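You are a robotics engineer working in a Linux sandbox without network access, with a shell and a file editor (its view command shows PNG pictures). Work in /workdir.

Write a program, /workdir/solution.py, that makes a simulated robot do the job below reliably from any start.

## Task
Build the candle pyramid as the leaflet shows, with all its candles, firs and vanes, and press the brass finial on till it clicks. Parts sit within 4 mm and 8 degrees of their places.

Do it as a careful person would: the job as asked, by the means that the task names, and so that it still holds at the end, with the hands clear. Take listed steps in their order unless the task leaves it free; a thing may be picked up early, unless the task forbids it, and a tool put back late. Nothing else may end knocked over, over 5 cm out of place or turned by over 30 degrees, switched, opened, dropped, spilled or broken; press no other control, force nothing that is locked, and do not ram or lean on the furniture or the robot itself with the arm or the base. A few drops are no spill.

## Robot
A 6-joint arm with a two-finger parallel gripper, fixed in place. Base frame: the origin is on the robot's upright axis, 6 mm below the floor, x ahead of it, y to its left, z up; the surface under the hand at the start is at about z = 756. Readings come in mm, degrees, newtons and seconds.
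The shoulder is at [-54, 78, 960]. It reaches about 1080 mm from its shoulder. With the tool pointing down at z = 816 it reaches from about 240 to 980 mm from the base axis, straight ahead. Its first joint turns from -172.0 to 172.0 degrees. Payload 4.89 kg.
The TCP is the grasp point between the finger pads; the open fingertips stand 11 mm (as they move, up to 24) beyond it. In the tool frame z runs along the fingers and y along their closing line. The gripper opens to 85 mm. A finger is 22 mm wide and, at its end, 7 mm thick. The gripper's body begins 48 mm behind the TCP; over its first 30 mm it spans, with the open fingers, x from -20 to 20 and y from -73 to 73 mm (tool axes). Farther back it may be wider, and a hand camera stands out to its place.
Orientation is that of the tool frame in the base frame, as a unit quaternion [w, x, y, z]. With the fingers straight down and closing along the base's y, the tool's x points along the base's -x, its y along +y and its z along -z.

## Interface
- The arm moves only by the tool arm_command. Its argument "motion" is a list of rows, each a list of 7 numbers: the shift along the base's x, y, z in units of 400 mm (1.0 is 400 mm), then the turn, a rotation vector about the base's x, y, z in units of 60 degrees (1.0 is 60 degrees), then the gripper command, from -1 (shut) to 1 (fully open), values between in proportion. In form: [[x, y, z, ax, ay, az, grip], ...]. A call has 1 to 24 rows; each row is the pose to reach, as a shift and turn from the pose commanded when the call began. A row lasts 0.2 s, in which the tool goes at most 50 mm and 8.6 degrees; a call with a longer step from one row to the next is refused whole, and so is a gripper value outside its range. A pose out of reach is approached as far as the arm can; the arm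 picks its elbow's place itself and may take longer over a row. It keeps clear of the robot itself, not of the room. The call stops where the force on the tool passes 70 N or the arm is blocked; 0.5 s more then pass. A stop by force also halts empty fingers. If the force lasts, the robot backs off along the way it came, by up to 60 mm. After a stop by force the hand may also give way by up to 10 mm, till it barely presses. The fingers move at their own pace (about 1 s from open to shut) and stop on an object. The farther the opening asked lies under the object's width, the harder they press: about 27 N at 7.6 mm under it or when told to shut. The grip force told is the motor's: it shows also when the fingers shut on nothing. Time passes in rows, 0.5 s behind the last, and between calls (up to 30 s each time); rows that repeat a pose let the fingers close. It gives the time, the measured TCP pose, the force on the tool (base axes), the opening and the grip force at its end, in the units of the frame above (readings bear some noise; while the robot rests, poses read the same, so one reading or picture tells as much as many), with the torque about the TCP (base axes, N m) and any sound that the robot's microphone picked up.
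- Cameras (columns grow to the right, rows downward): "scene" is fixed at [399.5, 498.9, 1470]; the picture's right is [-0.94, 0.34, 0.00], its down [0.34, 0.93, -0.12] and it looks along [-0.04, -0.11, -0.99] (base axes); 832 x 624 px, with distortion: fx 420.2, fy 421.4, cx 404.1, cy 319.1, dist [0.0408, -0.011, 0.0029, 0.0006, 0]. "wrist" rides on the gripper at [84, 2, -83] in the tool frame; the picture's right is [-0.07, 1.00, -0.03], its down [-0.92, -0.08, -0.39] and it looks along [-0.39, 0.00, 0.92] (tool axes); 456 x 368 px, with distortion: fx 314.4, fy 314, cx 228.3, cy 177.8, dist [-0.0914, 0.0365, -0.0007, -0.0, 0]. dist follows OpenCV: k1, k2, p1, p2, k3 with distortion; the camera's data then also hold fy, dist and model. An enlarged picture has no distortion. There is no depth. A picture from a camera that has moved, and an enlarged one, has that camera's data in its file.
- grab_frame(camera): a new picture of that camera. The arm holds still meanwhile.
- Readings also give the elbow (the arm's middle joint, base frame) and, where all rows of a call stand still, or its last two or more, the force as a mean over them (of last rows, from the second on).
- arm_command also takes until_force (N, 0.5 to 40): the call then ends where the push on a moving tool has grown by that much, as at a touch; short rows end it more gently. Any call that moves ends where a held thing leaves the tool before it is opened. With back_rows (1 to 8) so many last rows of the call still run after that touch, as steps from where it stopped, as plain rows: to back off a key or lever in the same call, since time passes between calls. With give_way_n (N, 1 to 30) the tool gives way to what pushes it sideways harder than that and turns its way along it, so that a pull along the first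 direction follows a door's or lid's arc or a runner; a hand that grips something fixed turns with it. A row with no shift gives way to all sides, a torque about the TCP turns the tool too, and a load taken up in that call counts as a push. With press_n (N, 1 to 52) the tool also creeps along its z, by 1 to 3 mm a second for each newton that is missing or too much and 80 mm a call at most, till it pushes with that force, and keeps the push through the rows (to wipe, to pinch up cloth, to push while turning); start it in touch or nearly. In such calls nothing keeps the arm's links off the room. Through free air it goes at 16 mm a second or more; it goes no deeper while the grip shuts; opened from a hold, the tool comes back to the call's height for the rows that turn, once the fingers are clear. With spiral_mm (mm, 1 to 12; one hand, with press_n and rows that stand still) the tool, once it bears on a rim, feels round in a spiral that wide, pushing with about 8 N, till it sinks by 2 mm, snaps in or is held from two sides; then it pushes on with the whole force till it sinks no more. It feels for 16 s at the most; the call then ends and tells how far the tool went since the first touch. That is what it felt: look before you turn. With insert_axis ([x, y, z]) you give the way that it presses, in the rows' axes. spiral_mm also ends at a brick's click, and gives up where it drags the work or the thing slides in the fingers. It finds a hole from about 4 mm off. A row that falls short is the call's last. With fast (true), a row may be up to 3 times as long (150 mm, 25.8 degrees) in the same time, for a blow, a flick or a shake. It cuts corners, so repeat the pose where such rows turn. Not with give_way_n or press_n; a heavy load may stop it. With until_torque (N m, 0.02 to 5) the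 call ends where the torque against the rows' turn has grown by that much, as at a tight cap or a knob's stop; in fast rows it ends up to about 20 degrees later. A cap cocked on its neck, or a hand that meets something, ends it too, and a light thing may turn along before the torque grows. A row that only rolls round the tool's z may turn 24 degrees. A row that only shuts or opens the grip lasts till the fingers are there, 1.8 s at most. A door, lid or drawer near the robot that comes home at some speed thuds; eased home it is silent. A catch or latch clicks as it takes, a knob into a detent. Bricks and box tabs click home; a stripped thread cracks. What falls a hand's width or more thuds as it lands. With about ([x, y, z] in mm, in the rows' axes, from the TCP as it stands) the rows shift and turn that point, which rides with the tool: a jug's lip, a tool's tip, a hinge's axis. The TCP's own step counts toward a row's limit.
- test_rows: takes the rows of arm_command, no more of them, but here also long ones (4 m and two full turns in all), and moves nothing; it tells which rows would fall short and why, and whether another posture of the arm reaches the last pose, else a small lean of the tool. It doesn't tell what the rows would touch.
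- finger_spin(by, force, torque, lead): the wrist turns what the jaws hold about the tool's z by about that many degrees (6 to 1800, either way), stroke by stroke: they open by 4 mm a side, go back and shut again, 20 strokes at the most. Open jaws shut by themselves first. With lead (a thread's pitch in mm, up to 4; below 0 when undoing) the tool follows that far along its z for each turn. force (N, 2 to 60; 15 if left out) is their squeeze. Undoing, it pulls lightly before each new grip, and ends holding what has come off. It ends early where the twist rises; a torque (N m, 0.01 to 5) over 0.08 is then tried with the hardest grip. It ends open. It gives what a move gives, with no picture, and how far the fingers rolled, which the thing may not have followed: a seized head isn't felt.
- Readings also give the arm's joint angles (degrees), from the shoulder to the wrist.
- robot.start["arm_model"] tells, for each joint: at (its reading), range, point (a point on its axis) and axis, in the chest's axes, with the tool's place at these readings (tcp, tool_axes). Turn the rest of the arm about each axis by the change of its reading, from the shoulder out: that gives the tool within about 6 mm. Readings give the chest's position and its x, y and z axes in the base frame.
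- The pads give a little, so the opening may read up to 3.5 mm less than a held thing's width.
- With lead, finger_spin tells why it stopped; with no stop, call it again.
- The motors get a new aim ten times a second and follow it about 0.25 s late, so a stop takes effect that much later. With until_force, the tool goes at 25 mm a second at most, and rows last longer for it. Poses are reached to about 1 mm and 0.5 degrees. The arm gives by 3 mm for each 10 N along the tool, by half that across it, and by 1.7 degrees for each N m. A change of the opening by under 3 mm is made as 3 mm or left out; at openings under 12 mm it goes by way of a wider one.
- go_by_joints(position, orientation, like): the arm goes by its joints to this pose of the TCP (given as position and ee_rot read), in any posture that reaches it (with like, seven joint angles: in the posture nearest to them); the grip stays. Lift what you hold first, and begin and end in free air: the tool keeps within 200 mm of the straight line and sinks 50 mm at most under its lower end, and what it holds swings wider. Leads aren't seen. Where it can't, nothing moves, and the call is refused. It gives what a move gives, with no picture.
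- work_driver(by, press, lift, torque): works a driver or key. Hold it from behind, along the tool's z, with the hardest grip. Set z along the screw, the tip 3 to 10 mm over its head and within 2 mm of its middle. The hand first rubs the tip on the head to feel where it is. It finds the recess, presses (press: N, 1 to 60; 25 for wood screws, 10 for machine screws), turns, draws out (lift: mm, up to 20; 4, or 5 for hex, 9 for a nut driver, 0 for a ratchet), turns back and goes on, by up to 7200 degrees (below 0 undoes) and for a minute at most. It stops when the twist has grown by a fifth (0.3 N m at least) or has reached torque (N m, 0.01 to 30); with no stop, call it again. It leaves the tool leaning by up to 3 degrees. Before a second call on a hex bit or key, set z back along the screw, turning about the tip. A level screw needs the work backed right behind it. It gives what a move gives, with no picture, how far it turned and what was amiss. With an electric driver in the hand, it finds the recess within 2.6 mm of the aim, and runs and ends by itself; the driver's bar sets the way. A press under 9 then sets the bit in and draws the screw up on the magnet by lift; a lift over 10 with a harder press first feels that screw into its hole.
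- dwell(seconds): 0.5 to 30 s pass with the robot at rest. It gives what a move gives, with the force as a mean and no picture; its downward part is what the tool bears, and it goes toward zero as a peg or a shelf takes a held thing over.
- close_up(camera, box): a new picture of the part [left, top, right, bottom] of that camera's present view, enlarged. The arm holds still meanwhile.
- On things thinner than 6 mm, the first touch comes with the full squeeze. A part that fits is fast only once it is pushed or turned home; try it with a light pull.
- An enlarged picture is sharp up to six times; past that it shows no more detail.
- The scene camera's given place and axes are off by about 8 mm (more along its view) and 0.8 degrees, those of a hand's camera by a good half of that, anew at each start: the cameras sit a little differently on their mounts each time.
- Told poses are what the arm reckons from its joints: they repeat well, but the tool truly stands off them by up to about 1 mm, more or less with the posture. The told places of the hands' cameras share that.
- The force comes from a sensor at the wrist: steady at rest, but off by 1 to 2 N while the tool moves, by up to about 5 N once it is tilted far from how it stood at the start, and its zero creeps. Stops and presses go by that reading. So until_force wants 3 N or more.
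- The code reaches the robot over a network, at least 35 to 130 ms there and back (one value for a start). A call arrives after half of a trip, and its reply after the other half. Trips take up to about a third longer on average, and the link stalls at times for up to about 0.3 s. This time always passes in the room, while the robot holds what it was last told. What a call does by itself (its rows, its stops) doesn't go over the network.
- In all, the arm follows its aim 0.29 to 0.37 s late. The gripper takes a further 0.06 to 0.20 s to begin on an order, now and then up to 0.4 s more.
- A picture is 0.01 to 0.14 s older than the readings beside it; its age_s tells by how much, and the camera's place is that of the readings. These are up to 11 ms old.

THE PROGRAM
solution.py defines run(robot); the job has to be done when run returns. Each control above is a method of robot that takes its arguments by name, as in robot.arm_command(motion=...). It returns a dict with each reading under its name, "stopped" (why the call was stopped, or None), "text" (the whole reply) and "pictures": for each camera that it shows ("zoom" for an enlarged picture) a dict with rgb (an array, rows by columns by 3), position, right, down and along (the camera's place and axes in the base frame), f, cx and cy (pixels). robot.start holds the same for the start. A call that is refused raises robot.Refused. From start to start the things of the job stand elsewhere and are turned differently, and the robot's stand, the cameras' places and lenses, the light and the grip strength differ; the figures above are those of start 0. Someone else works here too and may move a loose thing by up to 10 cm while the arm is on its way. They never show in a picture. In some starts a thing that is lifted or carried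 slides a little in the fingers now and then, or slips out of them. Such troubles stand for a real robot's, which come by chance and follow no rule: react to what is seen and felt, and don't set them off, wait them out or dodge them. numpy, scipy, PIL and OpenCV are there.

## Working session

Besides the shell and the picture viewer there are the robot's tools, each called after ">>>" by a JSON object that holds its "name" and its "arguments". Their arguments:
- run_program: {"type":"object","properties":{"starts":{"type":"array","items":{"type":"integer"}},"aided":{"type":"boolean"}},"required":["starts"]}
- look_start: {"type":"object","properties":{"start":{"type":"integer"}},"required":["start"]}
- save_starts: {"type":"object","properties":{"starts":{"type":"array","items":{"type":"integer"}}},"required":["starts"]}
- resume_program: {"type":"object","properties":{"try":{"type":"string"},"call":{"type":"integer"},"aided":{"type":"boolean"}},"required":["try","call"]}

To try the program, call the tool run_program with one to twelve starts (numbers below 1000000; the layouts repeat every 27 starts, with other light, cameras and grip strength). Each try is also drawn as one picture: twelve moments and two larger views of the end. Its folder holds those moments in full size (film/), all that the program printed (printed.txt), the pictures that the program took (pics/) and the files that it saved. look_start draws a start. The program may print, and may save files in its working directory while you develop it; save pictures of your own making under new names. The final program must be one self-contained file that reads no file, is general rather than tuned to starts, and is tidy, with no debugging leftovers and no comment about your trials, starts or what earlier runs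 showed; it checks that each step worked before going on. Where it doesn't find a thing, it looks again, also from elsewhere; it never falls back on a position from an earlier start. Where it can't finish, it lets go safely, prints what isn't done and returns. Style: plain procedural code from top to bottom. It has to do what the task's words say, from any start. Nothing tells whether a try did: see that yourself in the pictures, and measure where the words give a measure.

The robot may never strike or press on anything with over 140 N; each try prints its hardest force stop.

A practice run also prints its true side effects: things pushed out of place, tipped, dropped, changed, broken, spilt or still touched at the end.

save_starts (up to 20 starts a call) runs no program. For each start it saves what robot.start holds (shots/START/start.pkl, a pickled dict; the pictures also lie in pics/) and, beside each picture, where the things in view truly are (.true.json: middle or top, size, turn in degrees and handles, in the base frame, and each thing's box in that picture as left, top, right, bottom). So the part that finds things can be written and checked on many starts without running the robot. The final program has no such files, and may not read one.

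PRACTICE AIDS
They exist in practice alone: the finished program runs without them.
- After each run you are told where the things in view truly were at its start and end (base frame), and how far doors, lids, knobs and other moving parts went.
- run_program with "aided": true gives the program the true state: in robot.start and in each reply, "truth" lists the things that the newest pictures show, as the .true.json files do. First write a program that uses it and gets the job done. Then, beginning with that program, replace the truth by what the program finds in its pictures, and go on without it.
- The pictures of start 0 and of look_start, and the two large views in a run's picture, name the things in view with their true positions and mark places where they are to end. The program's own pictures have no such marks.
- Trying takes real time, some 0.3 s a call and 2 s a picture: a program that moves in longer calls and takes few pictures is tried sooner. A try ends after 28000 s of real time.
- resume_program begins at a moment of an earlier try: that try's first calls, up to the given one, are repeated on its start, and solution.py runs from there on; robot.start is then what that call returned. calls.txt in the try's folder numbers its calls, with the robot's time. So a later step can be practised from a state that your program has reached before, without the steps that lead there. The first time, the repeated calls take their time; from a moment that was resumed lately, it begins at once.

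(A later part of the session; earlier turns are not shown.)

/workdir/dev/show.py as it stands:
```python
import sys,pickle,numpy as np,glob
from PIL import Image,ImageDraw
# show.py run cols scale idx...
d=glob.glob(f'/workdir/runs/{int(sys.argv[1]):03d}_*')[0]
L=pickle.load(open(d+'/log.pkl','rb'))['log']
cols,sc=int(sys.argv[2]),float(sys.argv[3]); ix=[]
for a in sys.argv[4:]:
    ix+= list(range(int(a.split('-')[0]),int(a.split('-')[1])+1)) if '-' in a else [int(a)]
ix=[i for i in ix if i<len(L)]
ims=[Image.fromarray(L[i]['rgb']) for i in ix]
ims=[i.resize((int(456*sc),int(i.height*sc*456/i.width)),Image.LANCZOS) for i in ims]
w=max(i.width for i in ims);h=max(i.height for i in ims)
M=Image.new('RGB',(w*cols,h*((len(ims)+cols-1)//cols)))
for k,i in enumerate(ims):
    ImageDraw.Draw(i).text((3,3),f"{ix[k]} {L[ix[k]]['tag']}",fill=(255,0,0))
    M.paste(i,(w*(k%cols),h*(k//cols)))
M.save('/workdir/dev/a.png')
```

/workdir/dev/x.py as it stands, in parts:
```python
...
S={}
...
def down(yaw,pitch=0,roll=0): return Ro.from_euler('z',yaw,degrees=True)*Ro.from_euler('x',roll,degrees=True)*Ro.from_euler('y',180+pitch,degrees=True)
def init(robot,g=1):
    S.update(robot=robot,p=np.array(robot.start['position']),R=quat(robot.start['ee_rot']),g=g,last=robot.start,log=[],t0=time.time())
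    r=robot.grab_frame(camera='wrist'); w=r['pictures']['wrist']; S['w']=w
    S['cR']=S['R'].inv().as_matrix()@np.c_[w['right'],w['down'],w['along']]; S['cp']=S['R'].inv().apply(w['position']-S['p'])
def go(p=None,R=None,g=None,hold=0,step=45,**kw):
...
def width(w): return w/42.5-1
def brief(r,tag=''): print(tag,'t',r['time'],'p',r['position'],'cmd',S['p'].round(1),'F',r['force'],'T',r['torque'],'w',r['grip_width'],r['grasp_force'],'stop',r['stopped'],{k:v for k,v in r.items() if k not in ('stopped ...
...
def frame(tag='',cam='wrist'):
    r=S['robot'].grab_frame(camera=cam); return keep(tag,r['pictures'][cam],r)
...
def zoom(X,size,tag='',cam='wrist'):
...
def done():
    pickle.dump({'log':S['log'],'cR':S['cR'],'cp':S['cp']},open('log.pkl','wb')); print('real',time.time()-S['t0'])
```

View /workdir/dev/a.png

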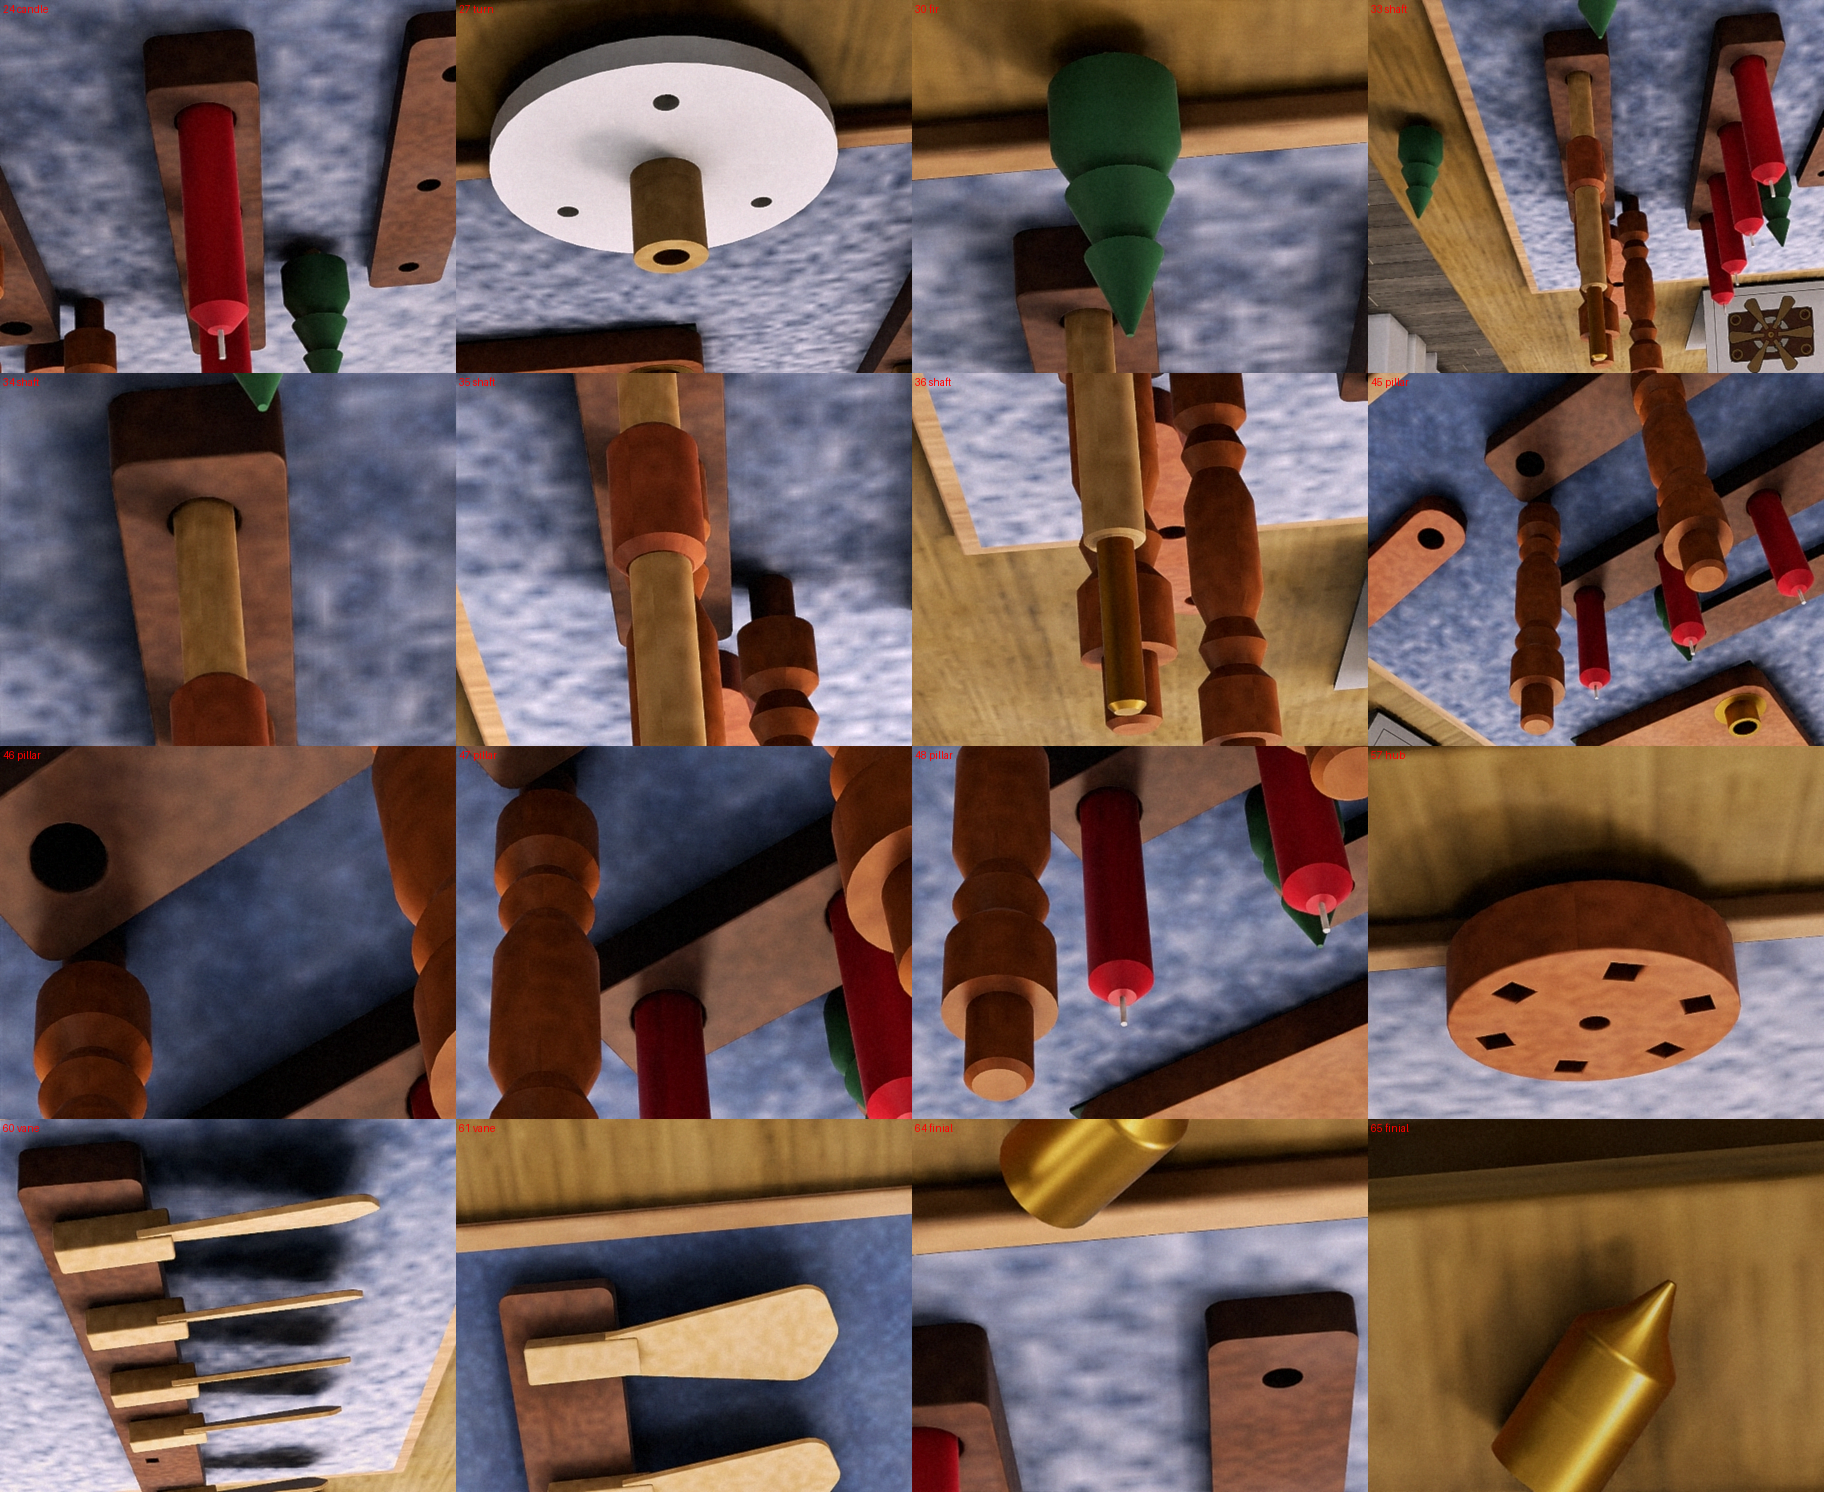

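```bash
cd /workdir; cat > dev/ba.py <<'E'
import pickle,numpy as np,cv2,sys,time,itertools
from scipy.spatial.transform import Rotation as Ro
from scipy.optimize import least_squares
D=pickle.load(open(sys.argv[1]+'/log.pkl','rb')); L=D['log']; cR,cp=D['cR'],D['cp']
def norm(p,uv):
    if 'dist' in p:
        K=np.array([[p['f'],0,p['cx']],[0,p['fy'],p['cy']],[0,0,1]])
        return cv2.undistortPoints(uv[:,None].astype(float),K,np.array(p['dist']))[:,0]
    return (uv-[p['cx'],p['cy']])/p['f']
for tag in ('cal','calz'):
    V=[p for p in L if p['tag']==tag]
    sift=cv2.SIFT_create(3000,contrastThreshold=0.01,enable_precise_upscale=True)
    F=[]
    for p in V:
        k,d=sift.detectAndCompute(cv2.cvtColor(p['rgb'],cv2.COLOR_RGB2GRAY),None)
        uv=np.array([a.pt for a in k]); F.append((np.c_[norm(p,uv),np.ones(len(uv))],d))
    Rs=np.array([np.c_[p['right'],p['down'],p['along']] for p in V]); Cs=np.array([p['position'] for p in V]); fs=np.array([p['f'] for p in V])
    I=[];J=[];A=[];B=[]
    for i,j in itertools.combinations(range(len(V)),2):
        m=[a for a,b in cv2.BFMatcher().knnMatch(F[i][1],F[j][1],k=2) if a.distance<0.7*b.distance]
        I+=[i]*len(m);J+=[j]*len(m);A+=[F[i][0][a.queryIdx] for a in m];B+=[F[j][0][a.trainIdx] for a in m]
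    I,J,A,B=map(np.array,(I,J,A,B))
    def res(x,per=None,off=(0,0),full=False):
        R=Rs@Ro.from_rotvec(x[:3]/100).as_matrix(); C=Cs+Rs@cR.T@x[3:6]
        if per is not None: C=C+per[:,3:]; R=Ro.from_rotvec(per[:,:3]/300).as_matrix()@R
        o=np.r_[off,0]
        a=np.einsum('nij,nj->ni',R[I],A+o/fs[I,None]);b=np.einsum('nij,nj->ni',R[J],B+o/fs[J,None])
        n=np.cross(a,b); nn=np.linalg.norm(n,axis=1); d=C[J]-C[I]
        if full:
            t=(np.cross(d,b)*n).sum(1)/nn**2; return C[I]+a*t[:,None]
        return (n*d).sum(1)/nn
    X=res(np.zeros(6),full=True); ok=(abs(res(np.zeros(6)))<20)&(abs(X[:,2]-775)<40)
    I,J,A,B=I[ok],J[ok],A[ok],B[ok]
    s=least_squares(res,np.zeros(6),loss='cauchy',f_scale=0.5); r=res(s.x)
    print(tag,len(r),s.x.round(2),np.median(abs(r)),np.bincount(np.r_[I,J]))
    s=least_squares(lambda x:res(x,off=x[6:]),np.r_[s.x,0,0],loss='cauchy',f_scale=0.5); print(' off',s.x.round(2),np.median(abs(s.fun)))
    n=len(V)
    for off in (0,0.5):
      s=least_squares(lambda x:np.r_[res(x,x[6:].reshape(n,6),off=(off,off)),x[6:]*0.3],np.r_[s.x[:6],np.zeros(6*n)],loss='cauchy',f_scale=0.3)
      print(off,s.x[:6].round(2),np.median(abs(s.fun)))
    print(s.x[6:].reshape(n,6).round(2))
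    X=res(s.x,s.x[6:].reshape(n,6),full=True,off=(.5,.5)); h,e=np.histogram(X[:,2],np.arange(750,790,1)); print(dict(zip(e.tolist(),h.tolist())))
E
python3 dev/ba.py runs/005_start0;python3 dev/show.py 5 4 1 0 1 6 7 12 13 14 15
```

```text
cal 8201 [ 0.44  0.26 -0.41 -2.67  4.28  3.09] 0.28176581998716044 [ 815 1302 1550 1844 1712 1657 1463  834 1351 1310 1427 1137]
 off [ 0.36  0.04 -0.29 -2.83  3.98  3.37  0.99 -0.37] 0.27079489529953926
0 [  1.62  -1.7   -9.27 -77.07   2.43 290.32] 7.72296756472772e-05
0.5 [  2.38 -16.64 -78.72 -77.07   2.43 290.33] 8.833630957895553e-05
[[-0.0000e+00  0.0000e+00 -0.0000e+00 -4.7000e-01 -1.5000e-01 -1.1000e-01]
 [ 0.0000e+00 -0.0000e+00 -0.0000e+00  1.9000e-01 -4.0000e-02 -3.0000e-01]
 [ 0.0000e+00 -0.0000e+00  0.0000e+00  3.1000e-01  5.3000e-01 -5.6000e-01]
 [ 0.0000e+00 -0.0000e+00 -0.0000e+00  3.4000e-01  4.3000e-01  1.2000e-01]
 [-0.0000e+00  0.0000e+00  0.0000e+00  4.0000e-02 -2.7000e-01  3.9000e-01]
 [ 0.0000e+00 -0.0000e+00 -0.0000e+00  4.0000e-02  2.2000e-01  4.0000e-01]
 [ 0.0000e+00  0.0000e+00 -0.0000e+00 -7.0000e-02 -1.2000e-01  3.4000e-01]
 [-0.0000e+00 -0.0000e+00 -0.0000e+00  3.1000e-01 -5.0000e-02 -7.2000e-01]
 [ 0.0000e+00  0.0000e+00  0.0000e+00 -2.7000e-01  8.0000e-02  2.9000e-01]
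 [-0.0000e+00  0.0000e+00  0.0000e+00 -6.2000e-01 -5.7000e-01 -9.0000e-02]
 [ 0.0000e+00  0.0000e+00  0.0000e+00 -5.1900e+00 -1.9750e+01  7.7070e+01]
 [ 0.0000e+00 -0.0000e+00 -0.0000e+00  4.8000e+00  2.9810e+01 -1.1615e+02]]
{750: 0, 751: 0, 752: 0, 753: 0, 754: 0, 755: 0, 756: 0, 757: 0, 758: 0, 759: 0, 760: 0, 761: 0, 762: 0, 763: 0, 764: 0, 765: 0, 766: 0, 767: 0, 768: 0, 769: 0, 770: 0, 771: 0, 772: 0, 773: 0, 774: 0, 775: 0, 776: 0, 777: 8201, 778: 0, 779: 0, 780: 0, 781: 0, 782: 0, 783: 0, 784: 0, 785: 0, 786: 0, 787: 0, 788: 0}
calz 10815 [ 0.69  0.31 -0.43 -3.03  4.03  2.89] 0.21623892961425176 [1604 1645 2117 2220 2012 1952 1879  851 1612 1712 1774 2252]
 off [ 0.69  0.31 -0.42 -2.97  4.08  2.92 -0.06  0.11] 0.21648847300840554
0 [ 1.4000e-01 -4.1000e-01 -2.8500e+00 -7.7060e+01  2.4500e+00  2.9035e+02] 7.242438436138675e-05
0.5 [ 2.3000e-01 -4.8000e-01 -2.8500e+00 -7.7060e+01  2.4500e+00  2.9035e+02] 7.269428958318239e-05
[[-0.0000e+00  0.0000e+00 -0.0000e+00 -4.7000e-01 -1.5000e-01 -1.2000e-01]
 [ 0.0000e+00 -0.0000e+00  0.0000e+00  1.9000e-01 -6.0000e-02 -3.1000e-01]
 [ 0.0000e+00 -0.0000e+00  0.0000e+00  3.3000e-01  5.1000e-01 -5.7000e-01]
 [ 0.0000e+00 -0.0000e+00 -0.0000e+00  3.4000e-01  4.3000e-01  1.1000e-01]
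 [-0.0000e+00  0.0000e+00  0.0000e+00  6.0000e-02 -2.9000e-01  3.8000e-01]
 [ 0.0000e+00  0.0000e+00 -0.0000e+00  5.0000e-02  2.4000e-01  4.9000e-01]
 [-0.0000e+00  0.0000e+00 -0.0000e+00 -1.4000e-01 -1.1000e-01  3.3000e-01]
 [-0.0000e+00 -0.0000e+00 -0.0000e+00  3.3000e-01 -5.0000e-02 -7.3000e-01]
 [ 0.0000e+00  0.0000e+00  0.0000e+00 -2.5000e-01  8.0000e-02  2.8000e-01]
 [-0.0000e+00  0.0000e+00 -0.0000e+00 -6.2000e-01 -5.7000e-01 -1.0000e-01]
 [-0.0000e+00  0.0000e+00  0.0000e+00 -5.1600e+00 -1.9720e+01  7.7160e+01]
 [ 0.0000e+00 -0.0000e+00 -0.0000e+00  4.8300e+00  2.9810e+01 -1.1615e+02]]
{750: 0, 751: 0, 752: 0, 753: 0, 754: 0, 755: 0, 756: 0, 757: 0, 758: 0, 759: 0, 760: 0, 761: 0, 762: 0, 763: 0, 764: 0, 765: 0, 766: 0, 767: 0, 768: 0, 769: 0, 770: 0, 771: 0, 772: 0, 773: 0, 774: 0, 775: 0, 776: 0, 777: 10815, 778: 0, 779: 0, 780: 0, 781: 0, 782: 0, 783: 0, 784: 0, 785: 0, 786: 0, 787: 0, 788: 0}
```

View /workdir/dev/a.png

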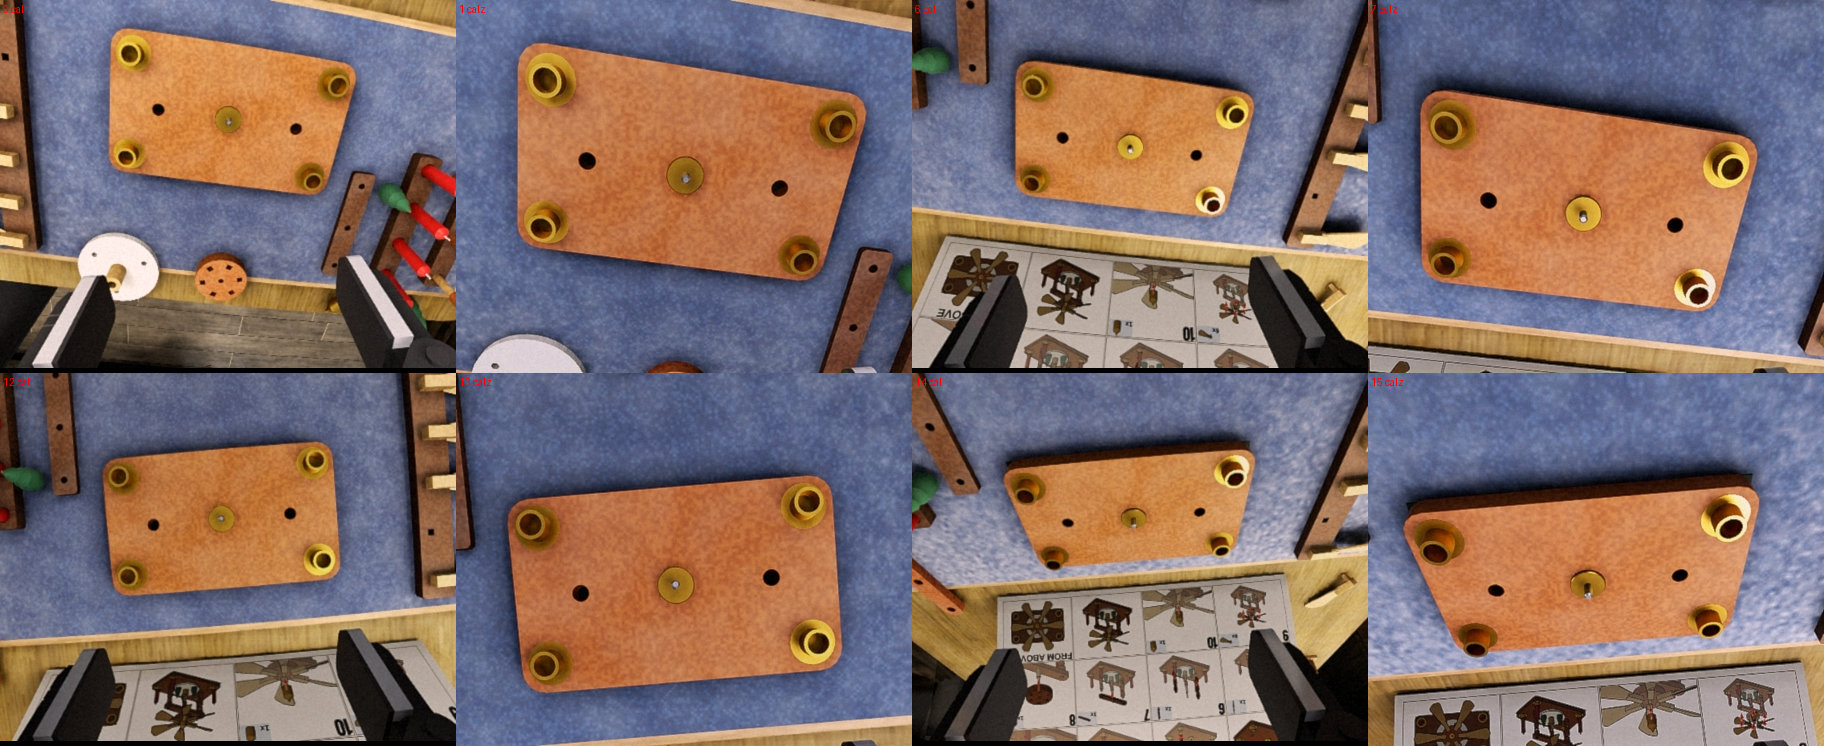

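```bash
cd /workdir; cat > dev/ba.py <<'E'
import pickle,numpy as np,cv2,sys,time,itertools
from scipy.spatial.transform import Rotation as Ro
from scipy.optimize import least_squares
np.set_printoptions(suppress=True,linewidth=200)
D=pickle.load(open(sys.argv[1]+'/log.pkl','rb')); L=D['log']; cR,cp=D['cR'],D['cp']
AM=pickle.load(open('shots/%s/start.pkl'%sys.argv[1].split('start')[1],'rb'))['arm_model']
def chain(q):
    R=np.eye(3);t=np.zeros(3);out=[]
    for k in (0,1,3,4,5,6):
        a=np.array(AM['axis'][k]);p=np.array(AM['point'][k])+[0,0,960]
        out.append((R@a,R@p+t))
        r=Ro.from_rotvec(a*np.radians(q[k]-AM['at'][k])).as_matrix()
        t=t+R@(p-r@p);R=R@r
    return np.array(out)
V=[p for p in L if p['tag']=='calz']
sift=cv2.SIFT_create(3000,contrastThreshold=0.01,enable_precise_upscale=True)
F=[]
for p in V:
    k,d=sift.detectAndCompute(cv2.cvtColor(p['rgb'],cv2.COLOR_RGB2GRAY),None)
    uv=np.array([a.pt for a in k]); F.append((np.c_[(uv-[p['cx'],p['cy']])/p['f'],np.ones(len(uv))],d))
Rs=np.array([np.c_[p['right'],p['down'],p['along']] for p in V]); Cs=np.array([p['position'] for p in V]); fs=np.array([p['f'] for p in V])
CH=np.array([chain(p['read']['joint angles']) for p in V])
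I=[];J=[];A=[];B=[]
for i,j in itertools.combinations(range(len(V)),2):
    m=[a for a,b in cv2.BFMatcher().knnMatch(F[i][1],F[j][1],k=2) if a.distance<0.7*b.distance][:150]
    if len(m)<15: continue
    I+=[i]*len(m);J+=[j]*len(m);A+=[F[i][0][a.queryIdx] for a in m];B+=[F[j][0][a.trainIdx] for a in m]
I,J,A,B=map(np.array,(I,J,A,B))
def res(x,per=None,off=(0,0),full=False,dq=None):
    R=Rs@Ro.from_rotvec(x[:3]/100).as_matrix(); C=Cs+Rs@cR.T@x[3:6]
    if dq is not None:
        w=CH[:,:,0]*dq[None,:,None]/1000
        C=C+np.cross(w,C[:,None]-CH[:,:,1]).sum(1); R=Ro.from_rotvec(w.sum(1)).as_matrix()@R
    if per is not None: C=C+per[:,3:]; R=Ro.from_rotvec(per[:,:3]/1000).as_matrix()@R
    o=np.r_[off,0]
    a=np.einsum('nij,nj->ni',R[I],A+o/fs[I,None]);b=np.einsum('nij,nj->ni',R[J],B+o/fs[J,None])
    n=np.cross(a,b); nn=np.linalg.norm(n,axis=1); d=C[J]-C[I]
    t=(np.cross(d,b)*n).sum(1)/nn**2
    if full: return C[I]+a*t[:,None]
    return (n*d).sum(1)/np.sqrt((np.cross(d,a)**2).sum(1)+(np.cross(d,b)**2).sum(1))*500
X=res(np.zeros(6),full=True); ok=(abs(res(np.zeros(6)))<20)&(abs(X[:,2]-775)<40)
I,J,A,B=I[ok],J[ok],A[ok],B[ok]
s=least_squares(res,np.zeros(6),loss='cauchy',f_scale=0.5); r=res(s.x); x0=s.x
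ok=abs(r)<2.5;I,J,A,B=I[ok],J[ok],A[ok],B[ok]
print(len(r),s.x.round(2),np.median(abs(r)))
n=len(V)
s=least_squares(lambda x:np.r_[res(x,dq=x[6:12],off=x[12:]),x[6:]*0.3],np.r_[x0,np.zeros(8)],loss='soft_l1',f_scale=0.3); print('joints',s.x.round(2),np.median(abs(s.fun)))
for wr in (30,0.5):
  s=least_squares(lambda x:np.r_[np.arcsinh(res(x,x[8:].reshape(n,6),off=x[6:8])*3)/3,(x[8:].reshape(n,6)*[wr,wr,wr,1,1,1]).ravel()],np.r_[x0,0,0,np.zeros(6*n)])
  print(wr,s.x[:8].round(2),np.median(abs(s.fun)))
  print(s.x[8:].reshape(n,6).round(2))
X=res(s.x,s.x[8:].reshape(n,6),full=True,off=s.x[6:8]); h,e=np.histogram(X[:,2],np.arange(750,790,1)); print({a:b for a,b in zip(e.tolist(),h.tolist()) if b>20})
E
python3 dev/ba.py runs/005_start0
```

```text
8135 [ 0.66  0.3  -0.43 -2.91  4.04  2.76] 0.2534109641081267
joints [  0.48  -1.3    3.18  -3.17   7.24   2.33   0.03  -0.06  -1.04  -2.29  -0.42 -35.13   0.26  -0.35] 0.24187850895066398
30 [ 0.36 -0.02  0.08 -2.72  4.55  2.16  0.41 -1.25] 0.19074232455724327
[[ 0.    0.    0.   -0.17 -0.03 -0.06]
 [ 0.    0.    0.   -0.03 -0.12 -0.21]
 [-0.   -0.    0.    0.34  0.21 -0.05]
 [-0.   -0.    0.   -0.02 -0.14  0.18]
 [-0.   -0.    0.   -0.03 -0.06  0.28]
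 [ 0.   -0.   -0.    0.16  0.14  0.42]
 [ 0.    0.    0.   -0.14  0.03 -0.  ]
 [ 0.   -0.    0.    0.09  0.05 -0.21]
 [-0.    0.   -0.    0.01  0.08  0.16]
 [-0.   -0.    0.   -0.05 -0.03 -0.09]
 [ 0.    0.   -0.    0.24  0.16 -0.16]
 [-0.    0.   -0.   -0.4  -0.3  -0.24]]
0.5 [ 0.38 -0.01  0.05 -2.93  4.5   1.98  0.47 -1.51] 0.1895895254163253
[[ 0.08  0.14  0.11 -0.16 -0.04 -0.05]
 [-0.01  0.17  0.1  -0.01 -0.13 -0.2 ]
 [-0.08 -0.12  0.03  0.29  0.22 -0.05]
 [-0.13 -0.03 -0.09 -0.05 -0.1   0.18]
 [-0.15  0.4   0.26  0.09  0.    0.26]
 [ 0.13 -0.23 -0.24  0.08  0.09  0.48]
 [ 0.28  0.28  0.26 -0.09 -0.1   0.01]
 [ 0.31 -0.04  0.01  0.08  0.03 -0.27]
 [-0.24  0.32 -0.73 -0.01  0.09  0.15]
 [-0.36 -0.51  0.45 -0.14  0.01 -0.13]
 [ 0.17 -0.   -0.1   0.22  0.11 -0.18]
 [-0.28  0.29 -0.14 -0.31 -0.18 -0.21]]
{756: 28, 759: 27, 760: 33, 761: 78, 762: 180, 763: 498, 764: 512, 765: 170, 766: 62, 767: 49, 770: 25, 772: 21, 776: 23, 777: 36, 778: 110, 779: 528, 780: 2785, 781: 2089, 782: 324, 783: 71, 784: 23, 785: 24}
```

```bash
cd /workdir; cat > solution.py <<'E'
import sys; sys.path.insert(0,'/workdir/dev')
from x import *
def run(robot):
    init(robot)
    H=np.array([440,470,1180.])
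    # name: xy, tip z, yaw, open, part width, centre below tcp, size
    T={'candle':([740,290],808,-103,35,13,35,95),'fir':([778,179],772,-13,45,22,15,70),'shaft':([799,231],862,-103,35,9,55,165),'pillar':([812,286],858,-103,35,17,55,150),
       'turn':([416,277],779,0,40,16,22,125),'hub':([535,257],768,0,85,60,15,90),'bar':([837,463],767,85,50,24,20,175),'vane':([315,335],779,-13,28,10,20,110),'finial':([679,190],759,60,40,16,17,60)}
    for n,(xy,z,yaw,op,w,dz,sz) in T.items():
        if n=='finial':
            yaw=float(open('/workdir/dev/fy').read())
        R=down(yaw); z=z+(19 if n=='hub' else 24)
        go([*xy,1020],R,width(op)); go([*xy,z+40]); r=go([*xy,z],until_force=8); brief(r,n)
        r=go(g=width(max(0,w-8)),hold=3); brief(r)
        frame(n); p0=S['p'].copy()
        go(p0+[0,0,30],step=8); r=go([*xy,1050],hold=3); brief(r)
        zoom(S['p']-[0,0,dz],sz*.8,n)
        for pitch,spin in((-90,0),(-90,90),(-140,0)):
            R2=down(45,pitch)*Ro.from_euler('z',spin,degrees=True)
            if spin and n not in('vane','candle'): continue
            r=go(H,R2,hold=3); brief(r)
            zoom(H+R2.apply([0,0,dz]),sz,n,'scene')
            if n=='candle': frame('hand','scene')
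        go([*xy,1050],R); go(p0+[0,0,25]); r=go(p0,until_force=6); brief(r,'back')
        go(g=width(op),hold=2); go([*xy,1020])
    done()
E
python3 - <<'E'
import pickle,numpy as np
p=pickle.load(open('/workdir/runs/005_start0/log.pkl','rb'))['log'][65]
def bp(u,v,z):
    d=p['right']*(u-p['cx'])/p['f']+p['down']*(v-p['cy'])/p['f']+p['along']; return p['position']+d*(z-p['position'][2])/d[2]
d=bp(303,162,765)-bp(172,355,765); a=np.degrees(np.arctan2(d[1],d[0])); print(d,a); open('/workdir/dev/fy','w').write(str((a+90)%180-90))
E
```

```text
[-26.3452811  -21.68180688   0.        ] -140.5460856717289
```

>>> {"name": "run_program", "arguments": {"starts": [0]}}

```text
start 0: the program ran to its end; ended at 288 s after 162 calls; force stops 3, the hardest at 136 N; side effects: none; picture: runs/006_start0/film.png
truly, at the start (base frame, mm): red pyramid candle middle [730.0, 247.0, 799.0], turned -13.0 degrees; red pyramid candle middle [740.0, 290.0, 799.0], turned 77.0 degrees; red pyramid candle middle [750.0, 333.0, 799.0], turned 96.0 degrees; red pyramid candle middle [759.0, 376.0, 799.0], turned 151.0 degrees; white turntable middle [416.0, 277.0, 780.0], turned -107.0 degrees; green peg fir middle [723.0, 352.0, 790.0], turned -69.0 degrees; green peg fir middle [778.0, 179.0, 782.0], turned -173.0 degrees; green peg fir middle [890.0, 264.0, 782.0], turned -114.0 degrees; pyramid shaft middle [799.0, 231.0, 831.0], turned 144.0 degrees; turned pillar middle [812.0, 286.0, 825.0], turned -13.0 degrees; turned pillar middle [804.0, 359.0, 825.0], turned -84.0 degrees; pyramid crossbar middle [837.0, 463.0, 770.0], turned 85.0 degrees; vane hub middle [535.0, 257.0, 771.0], turned 120.0 degrees; pyramid vane middle [284.0, 342.0, 777.0],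 turned 167.0 degrees; pyramid vane middle [295.0, 388.0, 777.0], turned 167.0 degrees; pyramid vane middle [305.0, 434.0, 777.0], turned 167.0 degrees
truly, at the end (base frame, mm): red pyramid candle middle [730.0, 248.0, 799.0], turned -14.0 degrees; red pyramid candle middle [696.0, 288.0, 770.0], turned -13.0 degrees; red pyramid candle middle [750.0, 334.0, 799.0], turned 95.0 degrees; red pyramid candle middle [760.0, 377.0, 799.0], turned 150.0 degrees; white turntable middle [415.0, 273.0, 779.0], turned -104.0 degrees; green peg fir middle [724.0, 353.0, 790.0], turned -69.0 degrees; green peg fir middle [778.0, 179.0, 782.0], turned -173.0 degrees; green peg fir middle [890.0, 264.0, 782.0], turned -114.0 degrees; pyramid shaft middle [806.0, 221.0, 830.0], turned 153.0 degrees; turned pillar middle [805.0, 294.0, 839.0], turned -14.0 degrees; turned pillar middle [805.0, 360.0, 825.0], turned -85.0 degrees; pyramid crossbar middle [839.0, 463.0, 770.0], turned 85.0 degrees; vane hub middle [530.0, 247.0, 771.0], turned 124.0 degrees; pyramid vane middle [286.0, 350.0, 778.0], turned 162.0 degrees; pyramid vane middle [296.0, 392.0, 777.0], turned 167.0 degrees; pyramid vane middle [306.0, 438.0, 777.0], turned 167.0 degrees
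p None {'mean force': [0.58, -0.1, 1.09], 'stops so far': '3, the hardest at 136 N'}
 t 234.4 p [313.2, 334.9, 1047.7] cmd [ 315.  335. 1050.] F [-0.4, 0.0, -0.6] T [-0.04, -0.03, -0.03] w 1.6 0.1 stop None {'mean force': [-0.53, -0.11, 0.2], 'stops so far': '3, the hardest at 136 N'}
 t 238.4 p [438.6, 470.4, 1177.3] cmd [ 440.  470. 1180.] F [-0.5, 0.3, -0.3] T [0.0, -0.04, 0.0] w 1.6 0.0 stop None {'mean force': [-0.64, 0.42, 0.29], 'stops so far': '3, the hardest at 136 N'}
 t 242.2 p [438.6, 470.0, 1177.8] cmd [ 440.  470. 1180.] F [-0.8, 1.1, -2.5] T [0.32, -0.12, -0.07] w 1.6 0.1 stop None {'mean force': [-1.09, 1.17, -1.81], 'stops so far': '3, the hardest at 136 N'}
 t 246.2 p [438.4, 470.6, 1177.4] cmd [ 440.  470. 1180.] F [0.1, 1.2, -1.3] T [0.15, -0.06, -0.03] w 1.6 0.1 stop None {'mean force': [0.2, 1.29, -1.31], 'stops so far': '3, the hardest at 136 N'}
back t 254.4 p [272.3, 317.6, 791.9] cmd [272.3 317.6 791.9] F [-0.7, -0.1, -0.3] T [-0.01, -0.08, -0.02] w 1.6 0.1 stop None {'stops so far': '3, the hardest at 136 N'}
finial t 264.3 p [678.5, 190.4, 801.5] cmd [678.5 190.4 801.5] F [-0.1, 0.1, 1.0] T [0.0, 0.08, -0.06] w 39.6 0.0 stop stopped in row 1: the force on the tool changed by as much as was asked; the commanded pose now lies on the row's line, as far along as the tool got {'stops so far': '3, the hardest at 136 N', 'stopped in row 1': "the force on the tool changed by as much as was asked; the commanded pose now lies on the row's line, as far along as the tool got"}
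 t 266.4 p [678.5, 190.4, 801.6] cmd [678.5 190.4 801.5] F [0.0, 0.0, 0.0] T [-0.02, 0.04, -0.03] w 7.2 0.0 stop None {'mean force': [-0.05, 0.0, 0.36], 'stops so far': '3, the hardest at 136 N'}
 t 270.3 p [679.2, 189.8, 1050.0] cmd [ 679.  190. 1050.] F [0.5, -0.5, 0.2] T [0.06, 0.1, -0.09] w 7.2 0.2 stop None {'mean force': [-0.06, -0.3, 0.92], 'stops so far': '3, the hardest at 136 N'}
 t 274.1 p [440.3, 469.6, 1180.0] cmd [ 440.  470. 1180.] F [0.1, 1.2, -0.5] T [-0.04, -0.03, -0.04] w 7.2 0.1 stop None {'mean force': [-0.37, 1.18, 0.24], 'stops so far': '3, the hardest at 136 N'}
 t 276.9 p [440.4, 469.3, 1179.9] cmd [ 440.  470. 1180.] F [-0.1, 2.2, -1.4] T [0.23, -0.06, -0.15] w 7.2 0.1 stop None {'mean force': [-0.46, 1.5, -1.11], 'stops so far': '3, the hardest at 136 N'}
back t 284.7 p [679.4, 190.1, 801.5] cmd [679.4 190.1 801.5] F [0.2, -0.2, 0.8] T [0.05, 0.03, -0.06] w 7.2 0.2 stop None {'stops so far': '3, the hardest at 136 N'}
real 295.3400864601135
```

```bash
cd /workdir; sed -e 's/ T \[[^]]*\]//' -e 's/ F \[[^]]*\]//' -e 's/stop None//' runs/006*/printed.txt | cut -c1-170 | head -36; python3 -c "
import pickle
print([(i,p['tag'],p['rgb'].shape[1]) for i,p in enumerate(pickle.load(open('/workdir/runs/006_start0/log.pkl','rb'))['log'])])"
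```

```text
candle t 9.1 p [740.1, 290.1, 832.3] cmd [740.1 290.1 832.3] w 35.6 0.0  {}
 t 11.2 p [740.1, 290.1, 832.3] cmd [740.1 290.1 832.3] w 13.2 18.4  {'mean force': [0.04, 0.11, 0.55]}
 t 15.1 p [740.2, 290.2, 1049.8] cmd [ 740.  290. 1050.] w 13.2 17.9  {'mean force': [-0.39, -0.33, 0.19]}
 t 20.4 p [439.3, 469.7, 1179.8] cmd [ 440.  470. 1180.] w 13.2 19.1  {'mean force': [-0.34, 1.51, -0.93]}
 t 24.4 p [439.9, 470.3, 1180.0] cmd [ 440.  470. 1180.] w 13.2 18.5  {'mean force': [0.17, 1.86, -1.52]}
 t 27.0 p [440.3, 470.2, 1180.5] cmd [ 440.  470. 1180.] w 13.2 19.1  {'out of reach, approached as far as the arm can': 'row 9 (row 9: joint 4 at its end (1 is at the sh
back t 35.7 p [740.5, 290.8, 844.8] cmd [740.5 290.8 844.8] w 12.8 17.9 stop stopped in row 1: the force on the tool changed by as much as was asked; the commanded pose n
fir t 45.6 p [783.4, 179.1, 886.9] cmd [783.4 179.1 886.9] w 45.6 0.0 stop stopped in row 1: the force on the tool changed by as much as was asked; the commanded pose now
 t 47.7 p [782.8, 179.4, 886.9] cmd [783.4 179.1 886.9] w 14.4 0.1  {'mean force': [0.04, -0.27, 0.49], 'stops so far': '1, the hardest at 99 N'}
 t 51.2 p [776.9, 179.3, 1049.7] cmd [ 778.  179. 1050.] w 14.4 0.1  {'mean force': [-0.54, -0.42, 0.35], 'stops so far': '1, the hardest at 99 N'}
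 t 55.2 p [439.0, 469.4, 1179.7] cmd [ 440.  470. 1180.] w 14.4 0.2  {'mean force': [-0.54, 1.21, -0.49], 'stops so far': '1, the hardest at 99 N'}
 t 57.4 p [439.5, 470.4, 1180.8] cmd [ 440.  470. 1180.] w 14.4 0.0  {'out of reach, approached as far as the arm can': 'row 7 (row 7: joint 4 at its end (1 is at the sho
back t 65.2 p [782.9, 179.3, 887.5] cmd [782.9 179.3 887.5] w 14.4 0.1  {'stops so far': '1, the hardest at 99 N'}
shaft t 74.2 p [799.4, 231.0, 920.8] cmd [799.4 231.  920.8] w 35.2 0.0 stop stopped in row 1: the force on the tool changed by as much as was asked; the commanded pose n
 t 76.3 p [799.4, 230.9, 920.8] cmd [799.4 231.  920.8] w 0.0 19.1  {'mean force': [-0.53, -0.37, -0.01], 'stops so far': '1, the hardest at 99 N'}
 t 79.8 p [798.5, 231.3, 1049.8] cmd [ 799.  231. 1050.] w 0.0 19.4  {'mean force': [-0.72, -0.05, -0.43], 'stops so far': '1, the hardest at 99 N'}
 t 85.2 p [439.5, 470.1, 1179.6] cmd [ 440.  470. 1180.] w 0.0 19.8  {'mean force': [-0.35, 1.46, -0.28], 'stops so far': '1, the hardest at 99 N'}
 t 88.0 p [439.3, 470.9, 1179.9] cmd [ 440.  470. 1180.] w 0.0 19.4  {'mean force': [0.46, 1.42, -1.32], 'stops so far': '1, the hardest at 99 N'}
back t 96.3 p [799.2, 231.5, 920.8] cmd [799.2 231.5 920.8] w 0.0 19.3  {'stops so far': '1, the hardest at 99 N'}
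pillar t 104.3 p [811.9, 286.0, 882.1] cmd [811.9 286.  882.1] w 34.8 0.1  {'stops so far': '1, the hardest at 99 N'}
 t 106.4 p [812.3, 285.7, 882.0] cmd [811.9 286.  882.1] w 20.0 23.9  {'mean force': [0.86, -1.22, 0.14], 'stops so far': '1, the hardest at 99 N'}
 t 110.1 p [811.4, 285.8, 1049.8] cmd [ 812.  286. 1050.] w 19.2 20.5  {'mean force': [-0.66, 0.23, -0.1], 'stops so far': '1, the hardest at 99 N'}
 t 115.5 p [439.7, 469.7, 1179.8] cmd [ 440.  470. 1180.] w 19.2 21.0  {'mean force': [-0.11, 1.3, -0.93], 'stops so far': '1, the hardest at 99 N'}
 t 118.2 p [440.1, 469.7, 1179.8] cmd [ 440.  470. 1180.] w 19.2 20.6  {'mean force': [0.47, 1.6, -1.48], 'stops so far': '1, the hardest at 99 N'}
back t 126.5 p [811.9, 286.4, 896.4] cmd [811.9 286.4 896.4] w 18.8 20.2 stop stopped in row 1: the force on the tool changed by as much as was asked; the commanded pose 
turn t 136.7 p [416.0, 276.8, 803.2] cmd [416.  276.8 803.2] w 40.4 0.1  {'stops so far': '1, the hardest at 99 N'}
 t 138.8 p [416.0, 276.8, 803.3] cmd [416.  276.8 803.2] w 24.0 27.1  {'mean force': [0.55, -0.41, 0.84], 'stops so far': '1, the hardest at 99 N'}
 t 142.8 p [415.3, 276.2, 1049.8] cmd [ 416.  277. 1050.] w 22.8 27.3  {'mean force': [-0.6, -0.06, 0.19], 'stops so far': '1, the hardest at 99 N'}
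 t 146.7 p [439.6, 469.8, 1179.9] cmd [ 440.  470. 1180.] w 22.8 26.8  {'mean force': [-0.02, 1.04, -0.47], 'stops so far': '1, the hardest at 99 N'}
 t 149.6 p [439.8, 469.7, 1180.4] cmd [ 440.  470. 1180.] w 22.8 26.9  {'mean force': [0.53, 1.33, -1.61], 'stops so far': '1, the hardest at 99 N'}
back t 157.4 p [416.1, 276.3, 803.8] cmd [416.1 276.3 803.8] w 22.8 26.8  {'stops so far': '1, the hardest at 99 N'}
hub t 166.2 p [535.0, 257.7, 787.1] cmd [535.  257.7 787.1] w 85.6 1.2  {'stops so far': '1, the hardest at 99 N'}
 t 169.0 p [537.1, 258.8, 794.0] cmd [537.1 258.8 794. ] w 43.2 1.9 stop stopped in row 4: the held thing left the tool; the commanded pose is now the measured one {'mean
 t 173.1 p [535.1, 256.9, 1048.1] cmd [ 535.  257. 1050.] w 52.8 0.1  {'mean force': [-0.14, -0.23, 0.71], 'stops so far': '1, the hardest at 99 N'}
 t 177.1 p [439.8, 469.9, 1178.5] cmd [ 440.  470. 1180.] w 52.8 0.0  {'mean force': [-0.69, 1.23, -0.12], 'stops so far': '1, the hardest at 99 N'}
 t 179.8 p [440.8, 470.8, 1180.0] cmd [ 440.  470. 1180.] w 52.8 0.0  {'mean force': [0.63, 1.35, -1.46], 'stops so far': '1, the hardest at 99 N'}
[(0, 'candle', 456), (1, 'candle', 456), (2, 'scene', 832), (3, 'candle', 832), (4, 'hand', 832), (5, 'candle', 832), (6, 'hand', 832), (7, 'candle', 832), (8, 'hand', 832), (9, 'fir', 456), (10, 'fir', 456), (11, 'fir', 832), (12, 'fir', 832), (13, 'shaft', 456), (14, 'shaft', 456), (15, 'shaft', 832), (16, 'shaft', 832), (17, 'pillar', 456), (18, 'pillar', 456), (19, 'pillar', 832), (20, 'pillar', 832), (21, 'turn', 456), (22, 'turn', 456), (23, 'turn', 832), (24, 'turn', 832), (25, 'hub', 456), (26, 'hub', 456), (27, 'hub', 832), (28, 'hub', 832), (29, 'bar', 456), (30, 'bar', 456), (31, 'bar', 832), (32, 'bar', 832), (33, 'vane', 456), (34,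 'vane', 456), (35, 'vane', 832), (36, 'vane', 832), (37, 'vane', 832), (38, 'finial', 456), (39, 'finial', 456), (40, 'finial', 832), (41, 'finial', 832)]
```

```bash
cd /workdir; sed -e 's/ T \[[^]]*\]//' -e 's/ F \[[^]]*\]//' -e 's/stop None//' runs/006*/printed.txt | cut -c1-200 | sed -n '38,48p'; python3 dev/show.py 6 4 1 0 1 3 7 17-24 29-32 4 6 33 38
```

```text
bar t 198.4 p [771.8, 419.1, 792.7] cmd [771.8 419.1 792.7] w 50.4 0.5  {'stops so far': '1, the hardest at 99 N'}
 t 200.6 p [771.3, 419.9, 792.1] cmd [771.8 419.1 792.7] w 15.9 0.9  {'mean force': [-2.23, 1.46, 6.8], 'stops so far': '1, the hardest at 99 N'}
 t 203.5 p [799.5, 437.5, 919.4] cmd [ 837.  463. 1050.] w 15.6 0.0  {'out of reach, approached as far as the arm can': 'row 3 (row 3: joint 3 at its end (1 is at the shoulder); short by 16.0 mm and 0
 t 207.7 p [401.9, 444.2, 1049.5] cmd [ 440.  470. 1180.] w 15.6 0.0  {'mean force': [-0.72, 1.0, -0.11], 'stops so far': '1, the hardest at 99 N'}
 t 209.5 p [402.9, 445.0, 1050.6] cmd [ 440.  470. 1180.] w 15.6 0.0  {'out of reach, approached as far as the arm can': 'row 5 (row 5: joint 4 at its end (1 is at the shoulder); short by 1.0 mm and 7
back t 216.8 p [727.8, 416.9, 785.0] cmd [727.8 416.9 785. ] w 18.0 0.0 stop stopped in row 1: the force on the tool changed by as much as was asked; the commanded pose now lies on the row's line, as 
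vane t 228.2 p [274.0, 317.4, 794.5] cmd [274.  317.4 794.5] w 28.8 0.9 stop stopped in row 1: the force on the tool changed by as much as was asked; the commanded pose now lies on the row's line, as 
 t 230.4 p [272.0, 317.2, 791.8] cmd [274.  317.4 794.5] w 1.6 0.0  {'mean force': [0.58, -0.1, 1.09], 'stops so far': '3, the hardest at 136 N'}
 t 234.4 p [313.2, 334.9, 1047.7] cmd [ 315.  335. 1050.] w 1.6 0.1  {'mean force': [-0.53, -0.11, 0.2], 'stops so far': '3, the hardest at 136 N'}
 t 238.4 p [438.6, 470.4, 1177.3] cmd [ 440.  470. 1180.] w 1.6 0.0  {'mean force': [-0.64, 0.42, 0.29], 'stops so far': '3, the hardest at 136 N'}
 t 242.2 p [438.6, 470.0, 1177.8] cmd [ 440.  470. 1180.] w 1.6 0.1  {'mean force': [-1.09, 1.17, -1.81], 'stops so far': '3, the hardest at 136 N'}
```

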